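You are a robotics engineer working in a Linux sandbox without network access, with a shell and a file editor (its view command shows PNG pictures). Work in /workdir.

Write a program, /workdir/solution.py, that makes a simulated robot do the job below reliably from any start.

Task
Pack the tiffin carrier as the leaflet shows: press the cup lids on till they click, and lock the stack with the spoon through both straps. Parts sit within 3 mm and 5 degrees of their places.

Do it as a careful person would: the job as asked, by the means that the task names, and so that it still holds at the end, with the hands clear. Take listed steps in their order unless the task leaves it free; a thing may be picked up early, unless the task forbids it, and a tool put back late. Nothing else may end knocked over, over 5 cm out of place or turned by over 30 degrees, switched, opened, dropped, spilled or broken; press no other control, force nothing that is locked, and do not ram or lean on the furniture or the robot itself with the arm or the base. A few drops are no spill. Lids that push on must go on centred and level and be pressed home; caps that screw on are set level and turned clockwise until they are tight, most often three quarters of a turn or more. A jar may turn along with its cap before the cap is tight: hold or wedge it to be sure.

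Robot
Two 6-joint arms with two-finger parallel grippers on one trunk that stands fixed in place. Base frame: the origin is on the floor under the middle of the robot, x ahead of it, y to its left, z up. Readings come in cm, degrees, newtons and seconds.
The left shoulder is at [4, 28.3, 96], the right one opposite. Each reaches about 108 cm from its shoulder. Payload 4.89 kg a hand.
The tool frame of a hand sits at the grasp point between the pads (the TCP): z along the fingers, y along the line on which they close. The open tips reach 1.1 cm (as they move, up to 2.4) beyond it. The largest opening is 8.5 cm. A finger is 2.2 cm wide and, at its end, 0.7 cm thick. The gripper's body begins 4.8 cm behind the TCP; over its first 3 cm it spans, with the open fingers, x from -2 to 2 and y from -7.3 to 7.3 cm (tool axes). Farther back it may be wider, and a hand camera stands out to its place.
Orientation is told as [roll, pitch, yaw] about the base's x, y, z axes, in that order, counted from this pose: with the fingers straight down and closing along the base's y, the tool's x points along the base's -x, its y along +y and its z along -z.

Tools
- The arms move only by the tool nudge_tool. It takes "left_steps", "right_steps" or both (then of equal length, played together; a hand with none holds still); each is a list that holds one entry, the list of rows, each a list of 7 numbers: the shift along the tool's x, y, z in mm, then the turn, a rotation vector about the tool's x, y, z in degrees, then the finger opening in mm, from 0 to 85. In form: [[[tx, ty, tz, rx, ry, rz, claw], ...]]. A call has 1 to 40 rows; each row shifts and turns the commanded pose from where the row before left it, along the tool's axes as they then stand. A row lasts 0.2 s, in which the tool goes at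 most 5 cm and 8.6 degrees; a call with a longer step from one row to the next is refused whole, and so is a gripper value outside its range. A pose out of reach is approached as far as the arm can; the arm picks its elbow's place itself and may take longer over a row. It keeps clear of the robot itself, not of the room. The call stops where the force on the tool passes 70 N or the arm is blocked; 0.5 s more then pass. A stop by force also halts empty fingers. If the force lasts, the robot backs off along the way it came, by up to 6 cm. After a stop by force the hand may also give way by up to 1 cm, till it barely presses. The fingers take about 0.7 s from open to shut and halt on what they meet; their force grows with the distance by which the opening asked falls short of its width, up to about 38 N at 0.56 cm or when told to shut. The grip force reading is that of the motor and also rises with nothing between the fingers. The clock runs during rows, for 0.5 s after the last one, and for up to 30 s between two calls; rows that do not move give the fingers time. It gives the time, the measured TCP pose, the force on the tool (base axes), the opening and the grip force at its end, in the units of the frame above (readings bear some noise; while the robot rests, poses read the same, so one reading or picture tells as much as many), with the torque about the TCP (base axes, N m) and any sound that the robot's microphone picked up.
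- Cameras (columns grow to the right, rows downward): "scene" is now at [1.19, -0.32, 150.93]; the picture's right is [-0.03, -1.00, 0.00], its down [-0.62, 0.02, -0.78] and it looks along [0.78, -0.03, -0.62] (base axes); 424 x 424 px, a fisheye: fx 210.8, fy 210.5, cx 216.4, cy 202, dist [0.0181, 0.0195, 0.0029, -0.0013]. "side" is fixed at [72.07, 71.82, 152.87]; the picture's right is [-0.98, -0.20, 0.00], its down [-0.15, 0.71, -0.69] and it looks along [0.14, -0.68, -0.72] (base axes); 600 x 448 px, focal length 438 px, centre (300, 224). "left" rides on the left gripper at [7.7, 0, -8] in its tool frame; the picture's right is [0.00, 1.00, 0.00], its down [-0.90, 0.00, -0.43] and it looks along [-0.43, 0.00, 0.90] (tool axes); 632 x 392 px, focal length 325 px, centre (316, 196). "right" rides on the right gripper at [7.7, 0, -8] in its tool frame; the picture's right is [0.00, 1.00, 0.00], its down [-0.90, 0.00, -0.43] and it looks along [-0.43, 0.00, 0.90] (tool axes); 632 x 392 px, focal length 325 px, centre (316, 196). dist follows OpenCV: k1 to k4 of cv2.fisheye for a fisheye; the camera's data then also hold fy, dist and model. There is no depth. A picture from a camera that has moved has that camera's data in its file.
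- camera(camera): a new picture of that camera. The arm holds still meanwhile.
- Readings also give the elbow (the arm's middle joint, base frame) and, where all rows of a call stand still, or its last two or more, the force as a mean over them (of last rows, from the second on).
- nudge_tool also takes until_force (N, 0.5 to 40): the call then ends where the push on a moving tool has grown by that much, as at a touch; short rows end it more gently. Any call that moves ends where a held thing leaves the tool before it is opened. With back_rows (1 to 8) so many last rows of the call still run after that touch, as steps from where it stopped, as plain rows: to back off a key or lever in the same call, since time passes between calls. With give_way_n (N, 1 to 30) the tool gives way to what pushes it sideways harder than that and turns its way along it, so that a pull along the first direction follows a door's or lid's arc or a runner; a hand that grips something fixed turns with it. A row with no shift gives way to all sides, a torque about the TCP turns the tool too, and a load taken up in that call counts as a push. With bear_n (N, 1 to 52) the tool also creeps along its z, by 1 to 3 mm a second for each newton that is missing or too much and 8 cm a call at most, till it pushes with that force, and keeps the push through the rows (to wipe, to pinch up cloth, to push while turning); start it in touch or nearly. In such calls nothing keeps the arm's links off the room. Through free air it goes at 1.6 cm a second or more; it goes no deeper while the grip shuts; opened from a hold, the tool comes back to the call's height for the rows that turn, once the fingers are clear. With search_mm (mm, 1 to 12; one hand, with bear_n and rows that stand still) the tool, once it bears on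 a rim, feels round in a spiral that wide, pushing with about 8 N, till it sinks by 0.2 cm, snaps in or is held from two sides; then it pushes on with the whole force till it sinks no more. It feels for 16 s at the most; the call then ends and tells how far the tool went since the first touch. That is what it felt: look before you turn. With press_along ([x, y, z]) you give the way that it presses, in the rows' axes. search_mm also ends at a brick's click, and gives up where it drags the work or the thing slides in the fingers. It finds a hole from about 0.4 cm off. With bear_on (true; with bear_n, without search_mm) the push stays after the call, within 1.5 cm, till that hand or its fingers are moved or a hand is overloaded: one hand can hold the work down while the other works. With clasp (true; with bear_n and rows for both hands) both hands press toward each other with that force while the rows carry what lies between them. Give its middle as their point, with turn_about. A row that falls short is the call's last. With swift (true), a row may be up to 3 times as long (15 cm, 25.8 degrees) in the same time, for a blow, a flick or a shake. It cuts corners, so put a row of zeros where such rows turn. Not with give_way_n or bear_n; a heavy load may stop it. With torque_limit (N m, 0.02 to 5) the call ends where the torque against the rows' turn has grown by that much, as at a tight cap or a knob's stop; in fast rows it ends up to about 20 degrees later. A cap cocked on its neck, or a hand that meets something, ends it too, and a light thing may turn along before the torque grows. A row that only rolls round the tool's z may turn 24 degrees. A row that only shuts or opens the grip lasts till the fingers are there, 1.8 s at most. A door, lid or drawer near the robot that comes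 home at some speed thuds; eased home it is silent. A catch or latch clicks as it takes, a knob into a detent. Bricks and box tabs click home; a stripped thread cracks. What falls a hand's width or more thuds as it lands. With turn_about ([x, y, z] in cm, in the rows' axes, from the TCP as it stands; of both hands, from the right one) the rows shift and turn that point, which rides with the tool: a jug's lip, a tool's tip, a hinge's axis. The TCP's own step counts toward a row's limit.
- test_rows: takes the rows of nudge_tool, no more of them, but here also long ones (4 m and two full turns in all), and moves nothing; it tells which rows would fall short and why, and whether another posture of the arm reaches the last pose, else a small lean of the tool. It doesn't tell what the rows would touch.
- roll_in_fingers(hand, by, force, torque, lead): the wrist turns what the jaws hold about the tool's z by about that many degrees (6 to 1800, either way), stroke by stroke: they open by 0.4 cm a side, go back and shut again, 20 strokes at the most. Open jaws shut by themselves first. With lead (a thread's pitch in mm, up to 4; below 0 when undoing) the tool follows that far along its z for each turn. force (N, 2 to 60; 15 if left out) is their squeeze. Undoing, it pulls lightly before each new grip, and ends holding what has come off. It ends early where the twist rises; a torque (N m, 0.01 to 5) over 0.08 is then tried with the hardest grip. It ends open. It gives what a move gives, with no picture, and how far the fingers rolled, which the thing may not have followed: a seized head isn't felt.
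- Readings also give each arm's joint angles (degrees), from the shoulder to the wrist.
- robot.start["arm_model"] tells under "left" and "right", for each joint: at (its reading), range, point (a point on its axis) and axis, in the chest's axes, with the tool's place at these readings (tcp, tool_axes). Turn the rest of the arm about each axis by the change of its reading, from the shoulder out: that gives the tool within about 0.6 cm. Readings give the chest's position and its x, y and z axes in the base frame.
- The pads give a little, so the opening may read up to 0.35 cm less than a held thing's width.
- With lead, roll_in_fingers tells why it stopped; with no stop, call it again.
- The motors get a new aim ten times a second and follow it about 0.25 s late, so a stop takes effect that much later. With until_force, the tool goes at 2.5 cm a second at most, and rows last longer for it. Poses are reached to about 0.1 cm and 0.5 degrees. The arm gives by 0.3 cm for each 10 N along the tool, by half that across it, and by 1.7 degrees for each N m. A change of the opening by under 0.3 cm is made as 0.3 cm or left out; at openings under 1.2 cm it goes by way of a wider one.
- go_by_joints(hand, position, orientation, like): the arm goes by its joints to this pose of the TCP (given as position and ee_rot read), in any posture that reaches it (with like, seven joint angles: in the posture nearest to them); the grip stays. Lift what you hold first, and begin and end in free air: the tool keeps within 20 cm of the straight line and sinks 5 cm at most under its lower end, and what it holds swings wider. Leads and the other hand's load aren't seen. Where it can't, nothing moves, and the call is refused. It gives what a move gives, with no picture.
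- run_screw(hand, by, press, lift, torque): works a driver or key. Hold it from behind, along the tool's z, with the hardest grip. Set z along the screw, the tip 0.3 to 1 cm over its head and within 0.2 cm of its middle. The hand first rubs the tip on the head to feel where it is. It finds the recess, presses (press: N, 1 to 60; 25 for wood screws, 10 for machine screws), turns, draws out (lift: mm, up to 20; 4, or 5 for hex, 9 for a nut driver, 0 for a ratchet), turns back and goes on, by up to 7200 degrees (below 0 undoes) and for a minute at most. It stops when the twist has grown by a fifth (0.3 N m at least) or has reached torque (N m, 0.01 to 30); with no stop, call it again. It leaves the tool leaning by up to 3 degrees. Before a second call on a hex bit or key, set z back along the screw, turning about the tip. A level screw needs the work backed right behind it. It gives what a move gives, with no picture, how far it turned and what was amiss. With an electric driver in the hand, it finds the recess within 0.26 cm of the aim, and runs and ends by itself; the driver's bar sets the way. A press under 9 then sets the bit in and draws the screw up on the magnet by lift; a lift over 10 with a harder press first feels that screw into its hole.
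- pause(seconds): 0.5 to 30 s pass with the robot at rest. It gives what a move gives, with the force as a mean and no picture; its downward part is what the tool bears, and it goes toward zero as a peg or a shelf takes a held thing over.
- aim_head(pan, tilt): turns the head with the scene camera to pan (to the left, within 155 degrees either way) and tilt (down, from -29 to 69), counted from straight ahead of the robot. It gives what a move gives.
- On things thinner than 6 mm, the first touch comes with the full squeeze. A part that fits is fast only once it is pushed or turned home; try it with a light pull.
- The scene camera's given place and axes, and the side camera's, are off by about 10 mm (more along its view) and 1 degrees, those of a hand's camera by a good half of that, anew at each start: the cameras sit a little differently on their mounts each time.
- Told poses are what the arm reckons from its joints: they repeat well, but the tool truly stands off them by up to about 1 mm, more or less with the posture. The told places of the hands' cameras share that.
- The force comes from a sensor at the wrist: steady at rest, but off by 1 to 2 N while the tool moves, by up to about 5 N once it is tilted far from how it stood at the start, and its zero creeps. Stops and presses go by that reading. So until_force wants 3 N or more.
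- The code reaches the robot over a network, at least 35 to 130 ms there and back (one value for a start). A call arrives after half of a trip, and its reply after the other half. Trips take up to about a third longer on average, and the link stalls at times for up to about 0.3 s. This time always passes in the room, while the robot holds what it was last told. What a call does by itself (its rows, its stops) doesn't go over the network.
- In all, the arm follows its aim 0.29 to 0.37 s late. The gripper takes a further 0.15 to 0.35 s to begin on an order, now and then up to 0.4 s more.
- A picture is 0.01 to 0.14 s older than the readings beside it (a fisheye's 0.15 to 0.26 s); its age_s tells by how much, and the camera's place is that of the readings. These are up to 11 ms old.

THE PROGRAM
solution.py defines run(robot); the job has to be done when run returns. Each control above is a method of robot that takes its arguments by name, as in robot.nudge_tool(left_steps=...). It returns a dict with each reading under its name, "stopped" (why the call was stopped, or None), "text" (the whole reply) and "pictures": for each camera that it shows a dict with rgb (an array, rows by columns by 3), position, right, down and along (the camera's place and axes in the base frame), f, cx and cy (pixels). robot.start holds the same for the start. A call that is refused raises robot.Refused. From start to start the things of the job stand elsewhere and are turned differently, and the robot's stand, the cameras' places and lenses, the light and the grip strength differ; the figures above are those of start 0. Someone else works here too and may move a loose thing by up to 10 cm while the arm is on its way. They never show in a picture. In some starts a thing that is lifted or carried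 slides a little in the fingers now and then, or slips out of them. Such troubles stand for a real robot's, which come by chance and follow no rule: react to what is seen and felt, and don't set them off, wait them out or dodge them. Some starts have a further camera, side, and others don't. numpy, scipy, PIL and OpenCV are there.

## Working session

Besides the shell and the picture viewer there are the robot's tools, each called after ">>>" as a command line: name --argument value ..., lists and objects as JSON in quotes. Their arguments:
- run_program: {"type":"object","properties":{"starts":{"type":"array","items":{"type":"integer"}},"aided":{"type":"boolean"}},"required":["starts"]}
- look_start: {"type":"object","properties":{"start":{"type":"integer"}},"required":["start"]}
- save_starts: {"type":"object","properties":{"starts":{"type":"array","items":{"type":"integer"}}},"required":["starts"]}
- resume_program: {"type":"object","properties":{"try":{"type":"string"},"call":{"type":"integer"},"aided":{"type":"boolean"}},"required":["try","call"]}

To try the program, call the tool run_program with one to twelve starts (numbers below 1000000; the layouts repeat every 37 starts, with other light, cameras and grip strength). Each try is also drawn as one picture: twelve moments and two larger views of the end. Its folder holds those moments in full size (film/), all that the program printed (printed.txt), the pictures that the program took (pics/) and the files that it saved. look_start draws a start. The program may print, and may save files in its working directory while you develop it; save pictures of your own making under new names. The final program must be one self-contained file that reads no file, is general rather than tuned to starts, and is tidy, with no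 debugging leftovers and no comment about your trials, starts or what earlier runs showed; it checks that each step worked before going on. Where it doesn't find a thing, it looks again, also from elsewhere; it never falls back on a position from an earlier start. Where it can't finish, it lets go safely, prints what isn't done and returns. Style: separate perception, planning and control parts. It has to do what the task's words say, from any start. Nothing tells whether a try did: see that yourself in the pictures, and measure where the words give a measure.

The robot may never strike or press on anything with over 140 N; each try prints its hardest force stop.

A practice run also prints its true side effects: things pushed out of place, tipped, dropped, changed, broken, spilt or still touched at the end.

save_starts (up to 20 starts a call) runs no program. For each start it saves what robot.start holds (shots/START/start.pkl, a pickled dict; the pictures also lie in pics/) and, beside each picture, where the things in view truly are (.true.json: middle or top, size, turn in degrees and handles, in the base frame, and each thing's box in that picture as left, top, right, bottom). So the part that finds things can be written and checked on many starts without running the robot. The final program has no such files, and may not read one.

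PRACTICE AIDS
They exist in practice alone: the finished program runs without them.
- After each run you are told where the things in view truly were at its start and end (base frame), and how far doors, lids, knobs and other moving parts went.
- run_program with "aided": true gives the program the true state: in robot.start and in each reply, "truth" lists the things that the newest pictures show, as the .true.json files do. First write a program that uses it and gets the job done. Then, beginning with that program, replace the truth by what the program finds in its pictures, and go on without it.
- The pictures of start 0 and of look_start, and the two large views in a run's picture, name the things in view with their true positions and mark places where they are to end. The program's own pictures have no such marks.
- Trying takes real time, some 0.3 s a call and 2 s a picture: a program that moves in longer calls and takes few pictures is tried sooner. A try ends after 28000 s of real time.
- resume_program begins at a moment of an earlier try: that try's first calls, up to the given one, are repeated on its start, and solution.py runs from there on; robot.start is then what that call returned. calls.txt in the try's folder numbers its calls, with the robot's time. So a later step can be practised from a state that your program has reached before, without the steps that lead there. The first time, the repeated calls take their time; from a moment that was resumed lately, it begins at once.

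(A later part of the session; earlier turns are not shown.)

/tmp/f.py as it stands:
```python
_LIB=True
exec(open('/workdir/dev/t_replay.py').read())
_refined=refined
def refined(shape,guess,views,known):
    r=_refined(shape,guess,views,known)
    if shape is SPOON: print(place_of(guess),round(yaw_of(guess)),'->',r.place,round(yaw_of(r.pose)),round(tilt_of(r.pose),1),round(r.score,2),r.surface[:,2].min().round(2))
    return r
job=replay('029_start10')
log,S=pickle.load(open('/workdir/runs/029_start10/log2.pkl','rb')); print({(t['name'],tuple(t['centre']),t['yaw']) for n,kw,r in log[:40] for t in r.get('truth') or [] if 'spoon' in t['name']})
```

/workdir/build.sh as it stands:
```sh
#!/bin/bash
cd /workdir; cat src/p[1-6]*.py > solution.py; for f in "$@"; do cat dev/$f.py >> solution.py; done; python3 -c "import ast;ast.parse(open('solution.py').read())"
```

```bash
cd /workdir; cat src/p5_control.py src/p6_job.py
```

```text
# ======================================================================================
# Control
# ======================================================================================

MOST_ROWS, STILL = 40, np.zeros(6)


class Setback(Exception):
    """Something went wrong that a fresh look and another try may put right."""


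class NoWay(Setback):
    """The arm can't get to where it should go."""


def rows_through(poses):
    """Steps in mm and degrees from pose to pose. The robot works in tenths, so each makes up for the last."""
    rows, reached, units = [], poses[0], np.array([10, 10, 10, 1, 1, 1])
    for goal in poses[1:]:
        rows.append(np.round(units * step_of(inverse(reached) @ goal), 1))
        reached = nudged(reached, rows[-1] / units)
    return rows


class Arm:
    """One arm with its hand and camera. Poses are in the frame in which its pictures are told."""

    def __init__(self, robot, side):
        self.robot, self.side, self.lens = robot, side, Lens()
        self.claw = WIDE_OPEN  # the opening asked for
        self.held = None  # the part between the fingers, with its pose in the tool frame
        self.as_taken = None  # that pose when the fingers closed
        self.least_width = 0.0  # below which the fingers have lost it
        self.way_out = []  # poses that lead back into free air
        self.bias = np.zeros(3)  # of the tool's reading against the camera's
        self.heard = ""
        self.read(robot.start)

    def read(self, reply):
        def own(name):
            return reply[f"{self.side}_{name}"]

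        axes = Rotation.from_euler("xyz", own("ee_rot"), degrees=True).as_matrix() @ FINGERS_DOWN
        self.pose, self.width = pose(own("position") - self.bias, axes), own("gripper_width")
        self.force = np.array(reply.get(f"{self.side}_mean force", own("wrist_force")))
        self.grip_force = own("grip_force")
        self.heard += str(reply.get("heard", ""))

    @property
    def place(self):
        return place_of(self.pose)

    def short_of(self, seat):
        """How far the held part is out along the seat's x."""
        return place_of(inverse(seat) @ self.pose @ self.held.pose)[0]

    def slide(self):
        """How far the held part has slid at the fingertips since they closed on it."""
        tips = fingertip(self.width) * UP
        return norm(apply(self.held.pose @ inverse(self.as_taken), tips) - tips)

    def look(self):
        """A new view, in which the held part is measured too."""
        picture = self.robot.camera(camera=self.side)["pictures"][self.side]
        self.lens.note(picture, shifted(self.pose, self.bias))
        view = View(picture, self.lens, self.width)
        self.bias += self.place - place_of(view.tool)
        self.pose = view.tool
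        if self.held:
            view.held = seen_in_hand(self.held, view)
            self.held.pose = inverse(view.tool) @ view.held.pose
            if self.held.shape.kind is DUMPLING and view.held.score < 0.35 and self.grip_is_slack(0.2):
                self.lose()
        return view

    def grip_is_slack(self, least):
        forces = []
        for _ in range(5):
            self.wait(1)
            forces.append(self.grip_force)
        return np.mean(forces) < least

    def lose(self):
        name, self.held = self.held.shape.name, None
        raise Setback(f"the {name} slipped out of the fingers")

    def send(self, rows, **options):
        """Run rows of six numbers at the present opening. Gives the reason if they were cut short."""
        rows = [[*map(float, row), 10.0 * self.claw] for row in rows]
        reply = self.robot.nudge_tool(**{f"{self.side}_steps": [rows]}, **options)
        self.read(reply)
        if self.held and self.width < self.least_width:
            self.lose()
        return reply["stopped"] or ""

    def go(self, corners, stride, turn, **options):
        """Go along straight legs. Tells whether a touch ended it.

        A soft part is at times reported lost while it is still held, so that alone ends nothing.
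        """
        for corner in corners:
            for _ in range(10):
                rows = rows_through(path_through(self.side, [self.pose, corner], stride, turn))
                stop = self.send([*rows, STILL, STILL][:MOST_ROWS], **options)
                if (stop or len(rows) <= MOST_ROWS) and "left the tool" not in stop:
                    break
            if stop:
                return True
        return False

    def move(self, corners):
        """Go briskly through free air."""
        if self.go(corners, 3.0 if self.held else 4.5, 8.3) or norm(self.place - place_of(corners[-1])) > 1:
            raise NoWay("the arm was held up on its way")

    def feel(self, corners, force, stride):
        """Go slowly, up to a touch with this force. Tells whether there was one."""
        return self.go(corners, stride, 4 * stride + 1, until_force=force)

    def creep(self, corners, force=6.0):
        """Go slowly where there is little room and nothing should be touched."""
        if self.feel(corners, force, 0.5):
            raise Setback("the hand touched something")

    def wait(self, rows=3):
        self.send([STILL] * rows)

    def set_claw(self, opening):
        if opening != self.claw:
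            self.claw = opening
            self.wait(1)

    def close_firmly(self, width):
        """Shut the fingers. Tells whether they have halted on something of this width."""
        self.set_claw(0.0)
        for _ in range(4):
            self.wait(2)
            if abs(self.width - width) < 0.27:
                return True
        return False

    def close_softly(self, width):
        """Close the fingers by degrees till they just press on a soft part. Tells whether they do."""
        for opening in width - 0.07 * np.arange(7):
            if self.claw > opening + 1.1:
                self.set_claw(opening + 0.75)
            self.set_claw(opening + 0.35)
            self.set_claw(opening)
            if not self.grip_is_slack(0.5):
                return True
        return False

    def take_hold(self, part, grasp):
        """Close the fingers and check that the part is between them."""
        opening, soft = self.claw, part.shape.kind is DUMPLING
        if not (self.close_softly if soft else self.close_firmly)(GRIPS[part.shape].width):
            self.set_claw(opening)
            raise Setback(f"the fingers didn't close on the {part.shape.name}")
        self.as_taken, self.least_width = inverse(grasp), 0.0 if soft else self.width - 0.2
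        self.held = replace(part, pose=self.as_taken)

    def let_go(self):
        """Gives the part that was held, at the pose where it was let go."""
        part, self.held = replace(self.held, pose=self.pose @ self.held.pose), None
        self.set_claw(GRIPS[part.shape].release)
        self.wait(2)
        return part

    def lower(self, goal, rim=0.0):
        """Feel the held part down, with care at the height of a rim that it may catch on.

        Tells how far above the goal it came to rest.
        """
        def height():
            return self.place[2] - place_of(goal)[2]

        quick, slow, free = (5.0, 0.4), (4.0, 0.08), self.force[2]
        stages = [(height(), *quick), *([(rim + 0.4, *quick), (rim - 0.5, *slow)] if rim else []), (0.9, *quick),
                  (0.0, 3.0, 0.08) if self.held.shape.kind is DUMPLING else (-0.5, *slow)]
        for level, force, stride in stages:
            if level <= height():
                if self.feel([shifted(goal, level * UP)], force, stride) or self.force[2] > free + 2.5:
                    break
        return height()

    def press_till_snap(self):
        """Push straight down, harder each time. Tells whether a snap was heard."""
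        for force in (22.0, 28.0, 34.0):
            self.feel([shifted(self.pose, -1.9 * UP)], force, 0.05)
            if "snap" in self.heard:
                return True
        return False

    def withdraw(self):
        """Back out into free air the way the hand came."""
        while self.way_out:
            if place_of(self.way_out[0])[2] > self.place[2] - 0.5:
                self.creep(self.way_out[:1], force=9.0)
            self.way_out.pop(0)


# ======================================================================================
# The job
# ======================================================================================

class Unfinished(Exception):
    """The job can't go on."""


PARKED = {"left": pose([42, 40, 108], FINGERS_DOWN), "right": pose([42, -40, 108], FINGERS_DOWN)}
ATTEMPTS = 10
CLOSE_ENOUGH = 0.65  # share of the allowed error above which a part is put right


class Job:
    def __init__(self, robot):
        self.robot = robot
        self.arms = {side: Arm(robot, side) for side in ARM_BASE}
        self.ready = []  # the sides whose cameras are calibrated
        self.busy = None  # the arm that moved last
        self.scene = None
        self.doubtful = []  # spots that need another look
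        self.origin = None  # the pose from which a part was last picked up
        self.stack_views = []  # of the stack as it is now; none if it has been touched since
        self.stack_lost = False
        self.rolls_left = 6  # how often a dumpling may still be turned toward upright

    # ---- moving about

    def travel(self, arm, goal, opening=None):
        """Take the hand through free air, with the other one out of its way."""
        for other in self.arms.values():
            if other is not arm and norm(other.place - place_of(PARKED[other.side])) > 2:
                self.route(other, PARKED[other.side], WIDE_OPEN)
        self.route(arm, goal, opening)

    def route(self, arm, goal, opening):
        self.busy = arm
        arm.withdraw()
        corners = plan_route(Space(self.scene, arm.side), arm.pose, goal, max(arm.width, opening or 0), arm.held)
        if corners is None:
            raise NoWay("there is no clear way")
        if opening is not None:
            arm.claw = opening
        arm.move(corners)

    def nearest_arm(self, point):
        return self.arms[min(self.ready, key=lambda side: norm(point - ARM_BASE[side]))]

    def look_round(self, arm, target, distance, rolls):
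        """Views of the target from several sides."""
        if posture(arm.side, arm.pose).roll * (rolls[-1] - rolls[0]) > 0:
            rolls = rolls[::-1]
        opening, views = None if arm.held else WIDE_OPEN, []
        for roll in rolls:
            tool = plan_view(Space(self.scene, arm.side), target, distance, roll, opening or arm.width, arm.held)
            if tool is not None:
                with contextlib.suppress(NoWay):
                    self.travel(arm, tool, opening)
                    views.append(arm.look())
        if len(views) < 2:
            raise NoWay("the camera can't get there")
        return views

    # ---- finding the parts

    def locate_boards(self):
        pictures = [picture for name, picture in self.robot.start["pictures"].items() if name != "side"]
        for pan in (0, 40, -40, None):
            boards = find_boards(pictures)
            if min(board.score for board in boards) > 0.1:
                return boards
            if pan is not None:
                self.robot.aim_head(pan=pan, tilt=42)
                pictures.append(self.robot.camera(camera="scene")["pictures"]["scene"])
        raise Unfinished("the boards with the parts can't be seen")

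    def survey(self):
        """Look over both boards and the gap between them, and calibrate the cameras on the way."""
        self.scene = scene = Scene(self.locate_boards())
        self.origin = scene.table
        gap_views = []
        for board, shapes, half_size in zip(scene.boards, (SMALL_PARTS, TINS), (32, 36)):
            arm = self.arms[min(ARM_BASE, key=lambda side: norm(board.place - ARM_BASE[side]))]
            views = self.look_round(arm, board.middle, half_size + 6, range(-150, 151, 60))
            way = np.sign(posture(arm.side, arm.pose).roll)
            views += self.look_round(arm, place_of(scene.table), half_size + 6, (80 * way, -20 * way))
            gap_views += views[-2:]
            if arm.side not in self.ready:
                calibrate_by_pads(views)
                calibrate_by_board(views, board)
                plain = [shape for shape in shapes if shape in (CUP, HANDLE, *TINS)]
                calibrate(views, find_parts(plain, views, board.pose, half_size, tolerance=1.5))
            found = find_parts(shapes, views, board.pose, half_size, scene.loose, [board])
            if arm.side not in self.ready:
                calibrate(views, [part for part in found if part.shape is not DUMPLING], 0.2)
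                self.ready.append(arm.side)
            scene.loose += found
            for part in found:
                self.follow(part, views, leeway(part.shape), 0.2)
            for seen in find_parts([board.shape], views, board.pose, 24, height=2):
                board.pose = level_pose([*seen.place[:2], TABLE_HEIGHT], yaw_of(seen.pose))
        scene.loose += find_parts([FRAME], gap_views, scene.table, 26, scene.parts())

    def look_over(self, spot, turn):
        """Check the parts round a spot on the table, and look there for those that are missing."""
        scene = self.scene
        centre = level_pose([*spot[:2], TABLE_HEIGHT], yaw_of(scene.table))
        views = self.look_round(self.nearest_arm(spot), place_of(centre), 34, np.arange(-140, 141, 70) + turn)
        for part in [part for part in scene.loose if norm((part.place - spot)[:2]) < 14]:
            if not self.follow(part, views, leeway(part.shape)):
                scene.remove(part)
        if scene.missing():
            scene.loose += find_parts(scene.missing(), views, centre, 22, scene.parts(), scene.boards)

    def look_inside(self):
        """Look for the missing parts in the open top of the stack."""
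        scene = self.scene
        floor = scene.stack.pose @ pose(place_of(scene.waiting()[0].seat)[2] * UP)
        known = [part for part in scene.parts() if part.shape in (CLOSED_CUP, *scene.missing())]
        finds = find_parts(scene.missing(), self.stack_views, floor, 8, known, [scene.stack], tolerance=3, in_tin=True)
        scene.loose += [part for part in finds if scene.in_stack(part.place)]

    def search(self):
        """Look at the doubtful spots, and then all over the table while a part is missing."""
        scene = self.scene
        while self.doubtful:
            self.look_over(self.doubtful.pop(), 0)
        everywhere = [apply(scene.table, [x, y, 0]) for y in (-42, -22, 0, 22, 42) for x in (-7, 7)]
        everywhere.sort(key=lambda spot: norm(spot - place_of(self.origin)))
        for number, spot in enumerate([place_of(self.origin), *everywhere]):
            if scene.missing():
                with contextlib.suppress(NoWay):
                    self.look_over(spot, 3 * number)
            if scene.missing() and scene.stack and number == 0:
< truncated lines 338-437 >
...t.shape, height=0.1, tilt=0.7)
        for stop in (0, 1, 2):
            way = way_to(scene, part.shape, part.pose, plan.grasp)
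            if stop == 0:
                self.travel(arm, way[0], scene.opening_for(part))
            else:
                arm.way_out = way[stop - 1::-1]
                arm.creep([way[stop]])
            if stop < 2:
                views.append(arm.look())
                seen = self.follow(replace(part), views[-1:], freedom) and self.follow(part, views, freedom)
                if not seen and inside:  # little of it shows in there, so go by the stack
                    scene.move_stack(self.measure_stack(views, yaw=0.1))
                elif not seen:
                    scene.remove(part)
                    raise Setback(f"the {part.shape.name} isn't where it was")
        self.origin = part.pose
        arm.take_hold(part, plan.grasp)
        scene.remove(part)
        if not inside:
            arm.way_out = arm.way_out[:1]
        return arm

    def bring(self, arm, target):
        """Carry the held part to just before target(), a pose that is measured anew on the way."""
        def way():
            return way_to(self.scene, arm.held.shape, target(), inverse(arm.held.pose))

        inside = self.scene.in_stack(place_of(target()))
        self.travel(arm, way()[0 if inside else 1])
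        views = [arm.look()]
        if inside:
            if arm.slide() > 0.7:
                raise Setback(f"the {arm.held.shape.name} has slid in the fingers")
            self.scene.move_stack(self.measure_stack(views, yaw=0.1))
            self.enter(arm, *way()[:2])
            self.scene.move_stack(self.measure_stack([*views, arm.look()], yaw=0.1))
        arm.way_out = way()[1::-1]

    def enter(self, arm, outer, near):
        """Go down between the straps; where the part lands on one of them, try a little to the side."""
        for aside in (0, 0.2, -0.2, 0.35, -0.35):
            offset = aside * self.scene.stack.pose[:3, 0]
            arm.way_out = [shifted(outer, offset)]
            arm.creep(arm.way_out)
            if not arm.feel([shifted(near, offset)], 5.0, 0.25):
                return
        raise Setback(f"the {arm.held.shape.name} won't go in between the straps")

    def seat(self, arm, target):
        """Set the held part on its seat; where it comes to rest too high, try a little to the side."""
        def lowered(offset):
            goal = shifted(target @ inverse(arm.held.pose), self.scene.stack.pose[:3, :2] @ offset)
            return arm.lower(goal, seating.rim)

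        seating, heights = SEATINGS.get(arm.held.shape, Seating([(0, 0)])), []
        for offset in seating.offsets:
            heights.append(lowered(offset))
            if heights[-1] < max(seating.too_high, min(heights[0] - 0.3, 0.8)):
                return
            arm.creep([shifted(arm.pose, max(0.35, seating.rim + 0.8 - heights[-1]) * UP)])
            before = arm.held.pose
            arm.look()
            if tilt_of(inverse(before) @ arm.held.pose) > 10:
                raise Setback(f"the {arm.held.shape.name} has swung in the fingers")
        if min(heights) > 0.8:
            raise Setback(f"the {arm.held.shape.name} won't go down")
        lowered(seating.offsets[np.argmin(heights)])

    def put(self, arm, target):
        """Set the held part down at a pose on the table and take the hand away. Gives the part."""
        self.bring(arm, lambda: target)
        arm.lower(target @ inverse(arm.held.pose))
        part = arm.let_go()
        arm.withdraw()
        return part

    def set_down(self, arm, spots):
        """Put the held part at the first of these poses that the hand can get to."""
        for in_hand, spot in itertools.product((arm.held.pose, arm.as_taken), spots):
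            arm.held.pose = in_hand
            turn = plan_turn(self.scene, arm.side, arm.held, spot)
            if turn is not None:
                return self.scene.loose.append(self.put(arm, spot @ turned(UP, turn)))
        raise Unfinished(f"there is no free place for the {arm.held.shape.name}")

    def free_hands(self):
        """Put a held part back where it came from, if it lay level on the table there, or else near by."""
        for arm in self.arms.values():
            arm.withdraw()
            if arm.held:
                spots, place = free_spots(self.scene, arm.held, self.origin), place_of(self.origin)
                if tilt_of(self.origin) < 1 and place[2] < TABLE_HEIGHT + 3 and not self.scene.in_stack(place):
                    spots.insert(0, self.origin)
                self.set_down(arm, spots)
                self.doubtful.append(self.scene.loose[-1].place)

    def shift(self, part, spots):
        """Stand a part level on the first of these spots that it can be taken to."""
        for number, spot in enumerate(spots):
            plan = plan_transfer(self.scene, self.ready, part, spot)
            if plan:
                return self.set_down(self.grasp(part, plan), spots[number:])
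        self.scene.remove(part)
        self.origin = part.pose
        raise Setback(f"the hands can't get at the {part.shape.name}")

    def stand_up(self, part):
        """Turn a fallen part toward upright and leave it to be found anew; or take it to where there is room."""
        plan = plan_righting(self.scene, self.ready, part)
        if plan is None:
            return self.shift(part, free_spots(self.scene, part, self.scene.table))
        transfer, target = plan
        self.origin = self.put(self.grasp(part, transfer), target).pose

    def clear_stack(self):
        """Take out what has dropped into the stack, unless it lies about where it belongs."""
        scene = self.scene
        for part in [part for part in scene.loose if scene.in_stack(part.place)]:
            if part.shape not in (SPOON, *FALLEN) and not scene.adopt(part):
                self.shift(part, free_spots(scene, part, part.pose))
                raise Setback(f"the {part.shape.name} had dropped into the carrier")

    def fetch(self, step, offset=np.eye(4)):
        """Bring a part for the step to just before its seat, or a pose off it. Gives the arm and that pose."""
        def target():
            return scene.seat_of(step) @ offset @ turned(UP, plan.turn)

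        scene = self.scene
        for part in scene.candidates(step):
            plan = plan_transfer(scene, self.ready, part, scene.seat_of(step) @ offset)
            if plan:
                arm = self.grasp(part, plan)
                self.bring(arm, target)
                return arm, target()
        part = scene.candidates(step)[0]
        self.shift(part, free_spots(scene, part, part.pose))
        raise Setback(f"the {part.shape.name} had to be put where it can be gripped")

    def loosen(self, step):
        """Hold a tin that sits badly level over its seat. Lifted right out, it might catch on the straps."""
        scene, tin = self.scene, self.scene.packed[step]
        target = level_pose(place_of(scene.seat_of(step)), yaw_of(tin.pose))
        plan = plan_transfer(scene, self.ready, tin, target, turns=[0])
        if plan is None:
            raise Setback(f"the hands can't get at the {tin.shape.name}")
        arm = self.grasp(tin, plan)
        arm.way_out = way_to(scene, tin.shape, target, plan.grasp)[1::-1]
        arm.creep([shifted(target, (tin.place[2] + 1 - place_of(target)[2]) * UP) @ plan.grasp], force=9.0)
        arm.look()
        return arm, target

    def thread(self, arm, seat, start, end, enough):
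        """Slide the held spoon from `start` to `end` short of its seat; tells how far short it stays.

        Where it butts before it is in far enough, it is drawn back and aimed a little differently.
        """
        def at(short):
            return [threading_pose(seat, arm.held, short, *aim)]

        aim, aims, obstacle = np.zeros(2), [], np.inf
        while True:
            arm.feel(at(start), 4.0, 0.25)
            arm.way_out, free = at(LINED_UP), arm.force
            for short in steps(start, end, 2.6)[1:]:
                if arm.feel(at(short), 3.0, 0.07) or (arm.force - free) @ seat[:3, 0] > 2.5:
                    break
            short = arm.short_of(seat)
            if short < obstacle - 1.2:
                obstacle, aims = short, list(aim + AIMS[1:])
            if short < enough or not aims:
                return short
            aim, start = aims.pop(0), obstacle + 1.1

    def leave_spoon(self, arm, step):
        """Let go of the spoon where it is in the straps."""
        arm.way_out = way_to(self.scene, arm.held.shape, arm.pose @ arm.held.pose, inverse(arm.held.pose))[1::-1]
        self.scene.packed[step] = replace(arm.let_go(), shape=THREADED_SPOON)

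    # ---- the steps

    def set_up_frame(self, step):
        """Stand the frame near its site, well within reach. If there is no room for it, make some."""
        scene, frame = self.scene, self.scene.candidates(step)[0]
        spots = free_spots(scene, frame, scene.site)
        if not spots:
            others = [part for part in scene.loose if part is not frame]
            nearest = min(others, key=lambda part: norm(part.surface - place_of(scene.site)).min())
            return self.shift(nearest, free_spots(scene, nearest, nearest.pose))
        self.shift(frame, spots)
        scene.stack = Part(FRAME, level_pose([*scene.loose.pop().place[:2], TABLE_HEIGHT], yaw_of(scene.site)))
        scene.done.append(step)

    def install(self, step):
        arm, target = self.loosen(step) if step.shape in TINS and step in self.scene.packed else self.fetch(step)
        self.seat(arm, target)
        self.scene.packed[step] = arm.let_go()

    def close_cup(self, step):
        """Press the lid on. That may shift the cup, so lift it by the lid and set it on its seat again."""
        scene = self.scene
        arm, target = self.fetch(step)
        arm.heard = ""
        self.seat(arm, target)
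        if not arm.press_till_snap():
            raise Setback("the lid didn't click")
        scene.done.append(step)
        seat = scene.seat_of(step.cup)
        aside = (place_of(arm.pose @ arm.held.pose) - place_of(seat)) * (X + Y)
        arm.as_taken = inverse(arm.pose) @ shifted(seat, aside)
        arm.held = replace(scene.packed.pop(step.cup), shape=CLOSED_CUP, pose=arm.as_taken)
        arm.creep([shifted(arm.pose, 0.6 * UP)], force=9.0)
        self.seat(arm, seat)
        scene.packed[step.cup] = arm.let_go()

    def start_spoon(self, step):
        """Take the spoon by its stem and thread it till the fingers touch the near strap."""
        arm, target = self.fetch(step, pose(LINED_UP * X))
        arm.creep([target @ inverse(arm.held.pose)])
        arm.look()
        seat = self.scene.seat_of(step)
        if not PAST_TOUCH < self.thread(arm, seat, LINED_UP, PAST_TOUCH - 0.3, THROUGH) < THROUGH + 0.8:
            jammed = arm.feel(arm.way_out, 3.5, 0.15) and arm.short_of(seat) < LINED_UP / 2
            if not jammed:
                raise Setback("the spoon didn't go into the straps")
        self.leave_spoon(arm, step)

    def finish_spoon(self, step):
        """Take the spoon by its bowl and slide it home. If it sags, its tip has missed the far strap."""
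        scene, found, seat = self.scene, self.scene.candidates(step)[0], self.scene.seat_of(step)
        scene.remove(found)
        scene.packed[step] = spoon = replace(found, shape=THREADED_SPOON)
        plan = plan_transfer(scene, self.ready, spoon, seat)
        if plan is None:
            raise Setback("the hands can't get at the spoon")
        arm = self.grasp(spoon, plan)
        along = apply(inverse(spoon.pose), found.place)[0]  # as seen from all round, better than by two looks
        arm.held.pose = arm.held.pose @ pose(along * X)
        try:
            back = THROUGH + 1.5 - arm.short_of(seat)
            if tilt_of(found.pose) > 4 and back > 0:
                arm.feel([shifted(arm.pose, back * found.pose[:3, 0])], 3.5, 0.15)
            self.thread(arm, seat, arm.short_of(seat), 0, PAST_TOUCH)
        finally:
            scene.packed[step] = spoon
            if arm.held:
                self.leave_spoon(arm, step)

    def lock(self, step):
        def threaded():
            return self.scene.candidates(step)[0].place[2] > TABLE_HEIGHT + 10

        if not threaded():
            self.start_spoon(step)
            self.take_stock()
        if threaded():
            self.finish_spoon(step)

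    def is_done(self, step, tries):
        """A part that has been put right several times may be farther off, and so may a cup that is still open."""
        if step not in self.scene.packed:
            return step in self.scene.done
        part = self.scene.packed[step]
        allowed = CLOSE_ENOUGH + 0.15 * tries + 0.5 * (part.shape is CUP)
        return misfit(part, self.scene.seat_of(step)) < allowed

    def complete(self, tier):
        """Work at a group of steps till the pictures show that all of them are done."""
        methods = {FRAME: self.set_up_frame, LID: self.close_cup, SPOON: self.lock}
        tries = dict.fromkeys(tier, 0)
        for _ in range(ATTEMPTS + 3 * len(tier)):
            try:
                self.take_stock()
                step = next((step for step in tier if not self.is_done(step, tries[step])), None)
                if step is None:
                    return self.scene.finish(tier)
                tries[step] += step in self.scene.packed
                methods.get(step.shape, self.install)(step)
            except Setback as setback:
                print(f"Setback: {setback}.")
                self.doubtful = [self.busy.place]
        raise Unfinished("too many tries have failed")

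    def do(self):
        self.survey()
        for tier in TIERS:
            self.complete(tier)

    def leave(self):
        """Put down what is held, straight below the hand if there is no better place, and take both hands clear."""
        for _ in range(3):
            with contextlib.suppress(Setback, Unfinished):
                self.free_hands()
        for arm in self.arms.values():
            with contextlib.suppress(Setback):
                if arm.held:
                    arm.way_out = [arm.pose]
                    arm.feel([shifted(arm.pose, (TABLE_HEIGHT - arm.place[2]) * UP)], 3.5, 0.25)
                    arm.let_go()
                self.route(arm, PARKED[arm.side], WIDE_OPEN)


def run(robot):
    job = Job(robot)
    try:
        job.do()
        print("The carrier is packed and locked.")
    except (Setback, Unfinished, robot.Refused) as trouble:
        done = job.scene.done if job.scene else []
        print(f"Stopped: {trouble}. Not done:", ", ".join(step.name for step in STEPS if step not in done))
    if job.scene:
        for step in job.scene.askew:
            print(f"The {step.name} seems to be more than 3 mm or 5 degrees off its place.")
        job.leave()
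```

```bash
cd /workdir; sed -n 130,245p src/p6_job.py; cat dev/t_falls.py; OMP_NUM_THREADS=1 python3 dev/t_falls.py 04 05 06 | head -70
```

```text
        everywhere = [apply(scene.table, [x, y, 0]) for y in (-42, -22, 0, 22, 42) for x in (-7, 7)]
        everywhere.sort(key=lambda spot: norm(spot - place_of(self.origin)))
        for number, spot in enumerate([place_of(self.origin), *everywhere]):
            if scene.missing():
                with contextlib.suppress(NoWay):
                    self.look_over(spot, 3 * number)
            if scene.missing() and scene.stack and number == 0:
                self.look_inside()
            self.clear_stack()
        if scene.missing():
            raise Unfinished(f"the {scene.missing()[0].name} can't be found")

    def follow(self, part, views, freedom, slack=0.5):
        """Refine a part's pose from the views; tells whether they bear it out."""
        others = self.scene.parts(without=part)
        seen = fit(part, views, freedom, others, slack)
        if distance_between(seen, part) > 2 * slack:
            seen = fit(seen, views, freedom, others, slack)
        if seen.score < part.shape.least_score - 0.07:
            return False
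        if part.shape.kind is DUMPLING and not looks_right(seen, views):
            return False
        level = settled(seen, self.scene.rest_heights(seen))
        if level:
            seen = fit(level, views, leeway(part.shape, height=0.001, tilt=0.01), others, slack=0.2)
        part.pose, part.score = seen.pose, seen.score
        return True

    def measure_stack(self, views, yaw):
        """The stack as the views show it, turned by about this much at most."""
        stack = self.scene.stack
        seen = fit(stack, views, [1.0, 1.0, 0.3, 0.01, 0.01, yaw], self.scene.parts(without=stack))
        if seen.score < 0.33:
            self.stack_lost = True
            raise Setback("the carrier isn't where it was")
        return seen

    def find_stack(self):
        """Look for a stack that has been moved. If it is still the bare frame, that is to be set up anew."""
        scene = self.scene
        views = self.look_round(self.busy, scene.stack.middle, 34, range(-140, 141, 70))
        finds = find_parts([scene.stack.shape], views, scene.stack.pose, 14, height=scene.stack.shape.height)
        if not finds:
            raise Setback("the carrier can't be found")
        scene.move_stack(finds[0])
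        self.stack_lost = False
        if scene.done == [FOOTING] and not scene.packed:
            scene.loose, scene.stack, scene.done = [*scene.loose, scene.stack], None, []

    def inspect(self):
        """Measure the stack and what lies open in it."""
        scene = self.scene
        top = max((part.middle[2] for part in scene.packed.values()), default=scene.stack.middle[2])
        views = self.look_round(self.busy, np.append(scene.stack.place[:2], top), 26, (-115, 0, 115))
        scene.move_stack(self.measure_stack(views, yaw=10.0))
        for part in list(scene.packed.values()):
            if not self.follow(part, views, leeway(part.shape)):
                scene.remove(part)
        handle = scene.packed.get(CROWN)
        if handle and misfit(handle, scene.seat_of(CROWN)) < 2.5:  # it hides the straps that it sits on
            seen = handle.pose
            scene.move_stack(replace(scene.stack, pose=level_pose(scene.stack.place, yaw_of(seen))))
            handle.pose = seen
        self.stack_views = views

    def examine(self, dumpling):
        """See from close by whether a dumpling has rolled off its flat bottom, and note it in its shape."""
        arm, views = self.nearest_arm(dumpling.place), []
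        space = Space(self.scene, arm.side)
        tools = [plan_close_view(space, dumpling.middle, side) for side in range(0, 360, 45)]
        for tool in sorted((tool for tool in tools if tool is not None), key=lambda T: posture(arm.side, T).roll):
            with contextlib.suppress(NoWay):
                self.travel(arm, tool, WIDE_OPEN)
                views.append(arm.look())
        tilt, way = 0, 0
        if len(views) > 2 and self.rolls_left:
            if not self.follow(dumpling, views, leeway(DUMPLING, tilt=0.01)):
                self.scene.remove(dumpling)
                raise Setback("the dumpling isn't where it was")
            tilt, way = roll_of(fit(dumpling, views, leeway(DUMPLING, tilt=0.01), slack=0.2), views)
        self.rolls_left -= tilt > 0
        dumpling.shape, dumpling.pose = ROLLED.get(tilt, DUMPLING), level_pose(dumpling.place, way)
        dumpling.examined = True

    def take_stock(self):
        """Free the hands and make sure where everything is."""
        if self.stack_lost:
            self.find_stack()
        self.free_hands()
        if self.scene.stack and not self.stack_views:
            self.inspect()
        self.search()
        for part in self.scene.loose:
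            if part.shape.kind is DUMPLING and self.scene.waiting()[0] in DUMPLINGS and not part.examined:
                self.examine(part)
            if part.shape in RIGHTING:
                part.examined = False
                self.stand_up(part)
                raise Setback(f"the {part.shape.kind.name} had fallen over")

    # ---- handling

    def grasp(self, part, plan):
        """Close the fingers on the part, after two looks at it on the way."""
        arm, scene = self.arms[plan.side], self.scene
        inside, views, self.stack_views = scene.in_stack(part.place), [], []
        freedom = leeway(part.shape, height=0.1, tilt=0.7)
        for stop in (0, 1, 2):
            way = way_to(scene, part.shape, part.pose, plan.grasp)
            if stop == 0:
                self.travel(arm, way[0], scene.opening_for(part))
            else:
                arm.way_out = way[stop - 1::-1]
                arm.creep([way[stop]])
            if stop < 2:
                views.append(arm.look())
import pickle,glob,sys,re,numpy as np
np.set_printoptions(precision=0,suppress=True)
NM={'frame':'tiffin frame','spoon':'locking spoon','lid':'relish cup lid','cover':'tiffin cover','divider':'tiffin divider','dumpling':'fried dumpling','deep tin':'deep tiffin tin','flatbread tin':'flatbread tin','cup':'relish cup','handle':'tiffin handle'}
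for run in sorted(sum([glob.glob(f'/workdir/runs/{b}*') for b in sys.argv[1:]],[])):
    try: log,S=pickle.load(open(run+'/log2.pkl','rb'))
    except Exception: continue
    last=0; pick=None; L=open(run+'/out.txt').read().split('\n')
    for k,l in enumerate(L):
        m=re.match(r'\[(\d+)\]',l)
        if m: last=int(m[1])
        m=re.match(r'\[(\d+)\] PICK ([a-z ]+) \[(.*?)\] (\w+)',l)
        if m: pick=(m[2],np.array(m[3].split(),float),m[4])
        if 'slipped out' in l and pick and 'dumpling' not in l:
            r=log[last][2]; s=pick[2]
            if s+'_position' not in r: continue
            p=np.array(r[s+'_position'])
            nxt=next((q for q in L[k:] if ' PICK '+pick[0] in q or 'PICK lying' in q or 'PICK upturned' in q),'')
            m=re.search(r'PICK ([a-z ]+) \[(.*?)\]',nxt)
            print(run.split('/')[-1],last,pick[0].ljust(13),'from',pick[1],'hand +',p-pick[1],(r['stopped'] or '')[8:17],'->',(m[1],np.array(m[2].split(),float)-pick[1]) if m else 'LOST')
040_start4 73 cup           from [ 66. -37.  76.] hand + [ 0. -0.  7.] in row 7  -> ('cup', array([-0., -0., -0.]))
041_start14 495 handle        from [ 92. -38.  76.] hand + [ 0. -0.  9.] in row 5  -> ('handle', array([-0., -0.,  0.]))
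044_start11 607 handle        from [ 88. -27.  76.] hand + [-0.  0. 25.] in row 7  -> LOST
044_start16 541 cover         from [68. 40. 76.] hand + [ 2. -3. 20.] in row 5  -> ('cover', array([-1., -3.,  0.]))
044_start22 401 deep tin      from [91. 11. 76.] hand + [-6.  3. 27.] in row 8  -> ('deep tin', array([-1.,  0.,  0.]))
044_start22 708 handle        from [ 93. -32.  76.] hand + [-3. -0. 25.] in row 7  -> LOST
044_start23 211 lid           from [ 73. -46.  76.] hand + [-0.  0. 16.] in row 4  -> ('lid', array([-0.,  0.,  0.]))
046_start22 77 handle        from [ 77. -33.  76.] hand + [-0.  0. 26.] in row 8  -> ('lying handle', array([-2.,  4., -0.]))
047_start27 591 cover         from [71. 46. 76.] hand + [ 1. -3. 24.] in row 7  -> ('cover', array([  4., -12.,   0.]))
047_start30 53 upturned cup  from [ 70. -16.  76.] hand + [7. 7. 9.] in row 10 -> LOST
047_start43 244 closed cup    from [72. -3. 75.] hand + [0. 0. 9.] in row 7  -> ('closed cup', array([ 0., -0., -0.]))
047_start43 574 cover         from [66. 42. 76.] hand + [-6.  1.  7.] in row 8  -> ('cover', array([-0., -0.,  0.]))
047_start46 174 cup           from [ 71. -29.  76.] hand + [ 0. -0. 22.] in row 7  -> ('cup', array([0., 0., 0.]))
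047_start46 329 lid           from [ 91. -44.  76.] hand + [-18.  31.  22.] in row 12 -> ('lid', array([-15.,  25.,   0.]))
048_start30 299 lid           from [ 79. -13.  76.] hand + [-6. 13. 16.] in row 27 -> ('lid', array([-4., 11.,  2.]))
048_start31 338 deep tin      from [92. 24. 76.] hand + [-5. -3.  9.] in row 9  -> ('deep tin', array([-0., -0.,  0.]))
048_start32 202 cup           from [ 65. -43.  76.] hand + [ 1. -0.  8.] in row 9  -> ('cup', array([ 1., -0.,  0.]))
048_start67 107 cup           from [ 70. -16.  76.] hand + [-0. -0.  7.] in row 8  -> ('cup', array([-0., -0., -0.]))
048_start67 200 cup           from [ 70. -30.  76.] hand + [ 0. -0. 22.] in row 5  -> ('cup', array([-1., -1., -0.]))
051_start106 579 spoon         from [ 93. -37.  77.] hand + [-0. -5.  5.] in row 7  -> ('spoon', array([ 0., -0.,  0.]))
051_start108 480 flatbread tin from [90. 38. 76.] hand + [-13. -28.  25.] in row 10 -> ('flatbread tin', array([ -8., -18.,   0.]))
051_start108 622 spoon         from [ 93. -28.  77.] hand + [ 0. -5. 18.] in row 5  -> ('spoon', array([ 5.,  1., -2.]))
056_start112 199 lid           from [ 45. -59.  76.] hand + [ 0. -0. 24.] in row 8  -> ('lid', array([-3.,  1.,  0.]))
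056_start112 590 spoon         from [ 53. -79.  77.] hand + [-3. -3. 17.] in row 5  -> ('spoon', array([0., 0., 0.]))
056_start117 495 flatbread tin from [83. 42. 76.] hand + [ 0. -6.  8.] in row 8  -> ('flatbread tin', array([ 0., -0.,  0.]))
056_start117 585 handle        from [ 86. -26.  76.] hand + [-0.  0.  9.] in row 6  -> ('handle', array([-0.,  0.,  0.]))
056_start122 373 divider       from [ 79. -48.  75.] hand + [-9. 45. 16.] in row 9  -> LOST
064_start127 51 frame         from [76. -5. 74.] hand + [-5.  7. 22.] in row 8  -> ('frame', array([-3., -0.,  0.]))
064_start127 621 spoon         from [ 93. -30.  77.] hand + [-0. -5.  5.] in row 7  -> ('spoon', array([ 0., -0.,  0.]))
064_start128 505 cover         from [65. 35. 76.] hand + [-3. -5. 17.] in row 4  -> ('cover', array([-1., -2., -0.]))
064_start129 577 cover         from [69. 32. 76.] hand + [-6.  4.  6.] in row 10 -> ('cover', array([-1.,  1., -0.]))
064_start129 702 spoon         from [ 93. -40.  77.] hand + [ 0. -5.  6.] in row 9  -> ('spoon', array([0., 0., 0.]))
064_start134 168 cup           from [ 66. -35.  76.] hand + [ 3. 11. 25.] in row 5  -> ('cup', array([2., 6., 0.]))
064_start134 301 lid           from [ 74. -36.  76.] hand + [-3. 10. 24.] in row 5  -> ('lid', array([-1.,  6.,  0.]))
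064_start134 434 divider       from [ 85. -49.  76.] hand + [-0.  0. 26.] in row 6  -> ('divider', array([-0.,  0., -0.]))
067_start141 231 cup           from [ 70. -30.  76.] hand + [ 0. -0. 17.] in row 4  -> ('cup', array([ 2., -6.,  0.]))
067_start141 464 divider       from [ 89. -36.  76.] hand + [ 0. -0.  9.] in row 10 -> ('divider', array([0., 0., 0.]))
067_start145 110 cup           from [ 65. -20.  76.] hand + [ 0. -0. 25.] in row 8  -> LOST
067_start146 117 cup           from [ 64. -30.  76.] hand + [ 8. 17. 16.] in row 25 -> ('cup', array([ 6., 20., -1.]))
067_start146 614 flatbread tin from [87. 33. 76.] hand + [ 0. -3.  9.] in row 7  -> ('flatbread tin', array([-0.,  0., -0.]))
```

```bash
cd /workdir; ./build.sh trace; tail -5 solution.py; wc -l solution.py
```

```text
        try: _run(_R)
        except Exception: print(_tb.format_exc())
        _say(f'END t={_t.time()-_R.t0:.0f} cpu={_t.process_time():.0f} sim={_R.time:.0f}')
    _pk.dump((_R.log,_S),open('log2.pkl','wb'))
    print(''.join(l for l in open('out.txt') if l.startswith(('Setback','Stopped','The ','Traceback')))[-600:])
2375 solution.py
```

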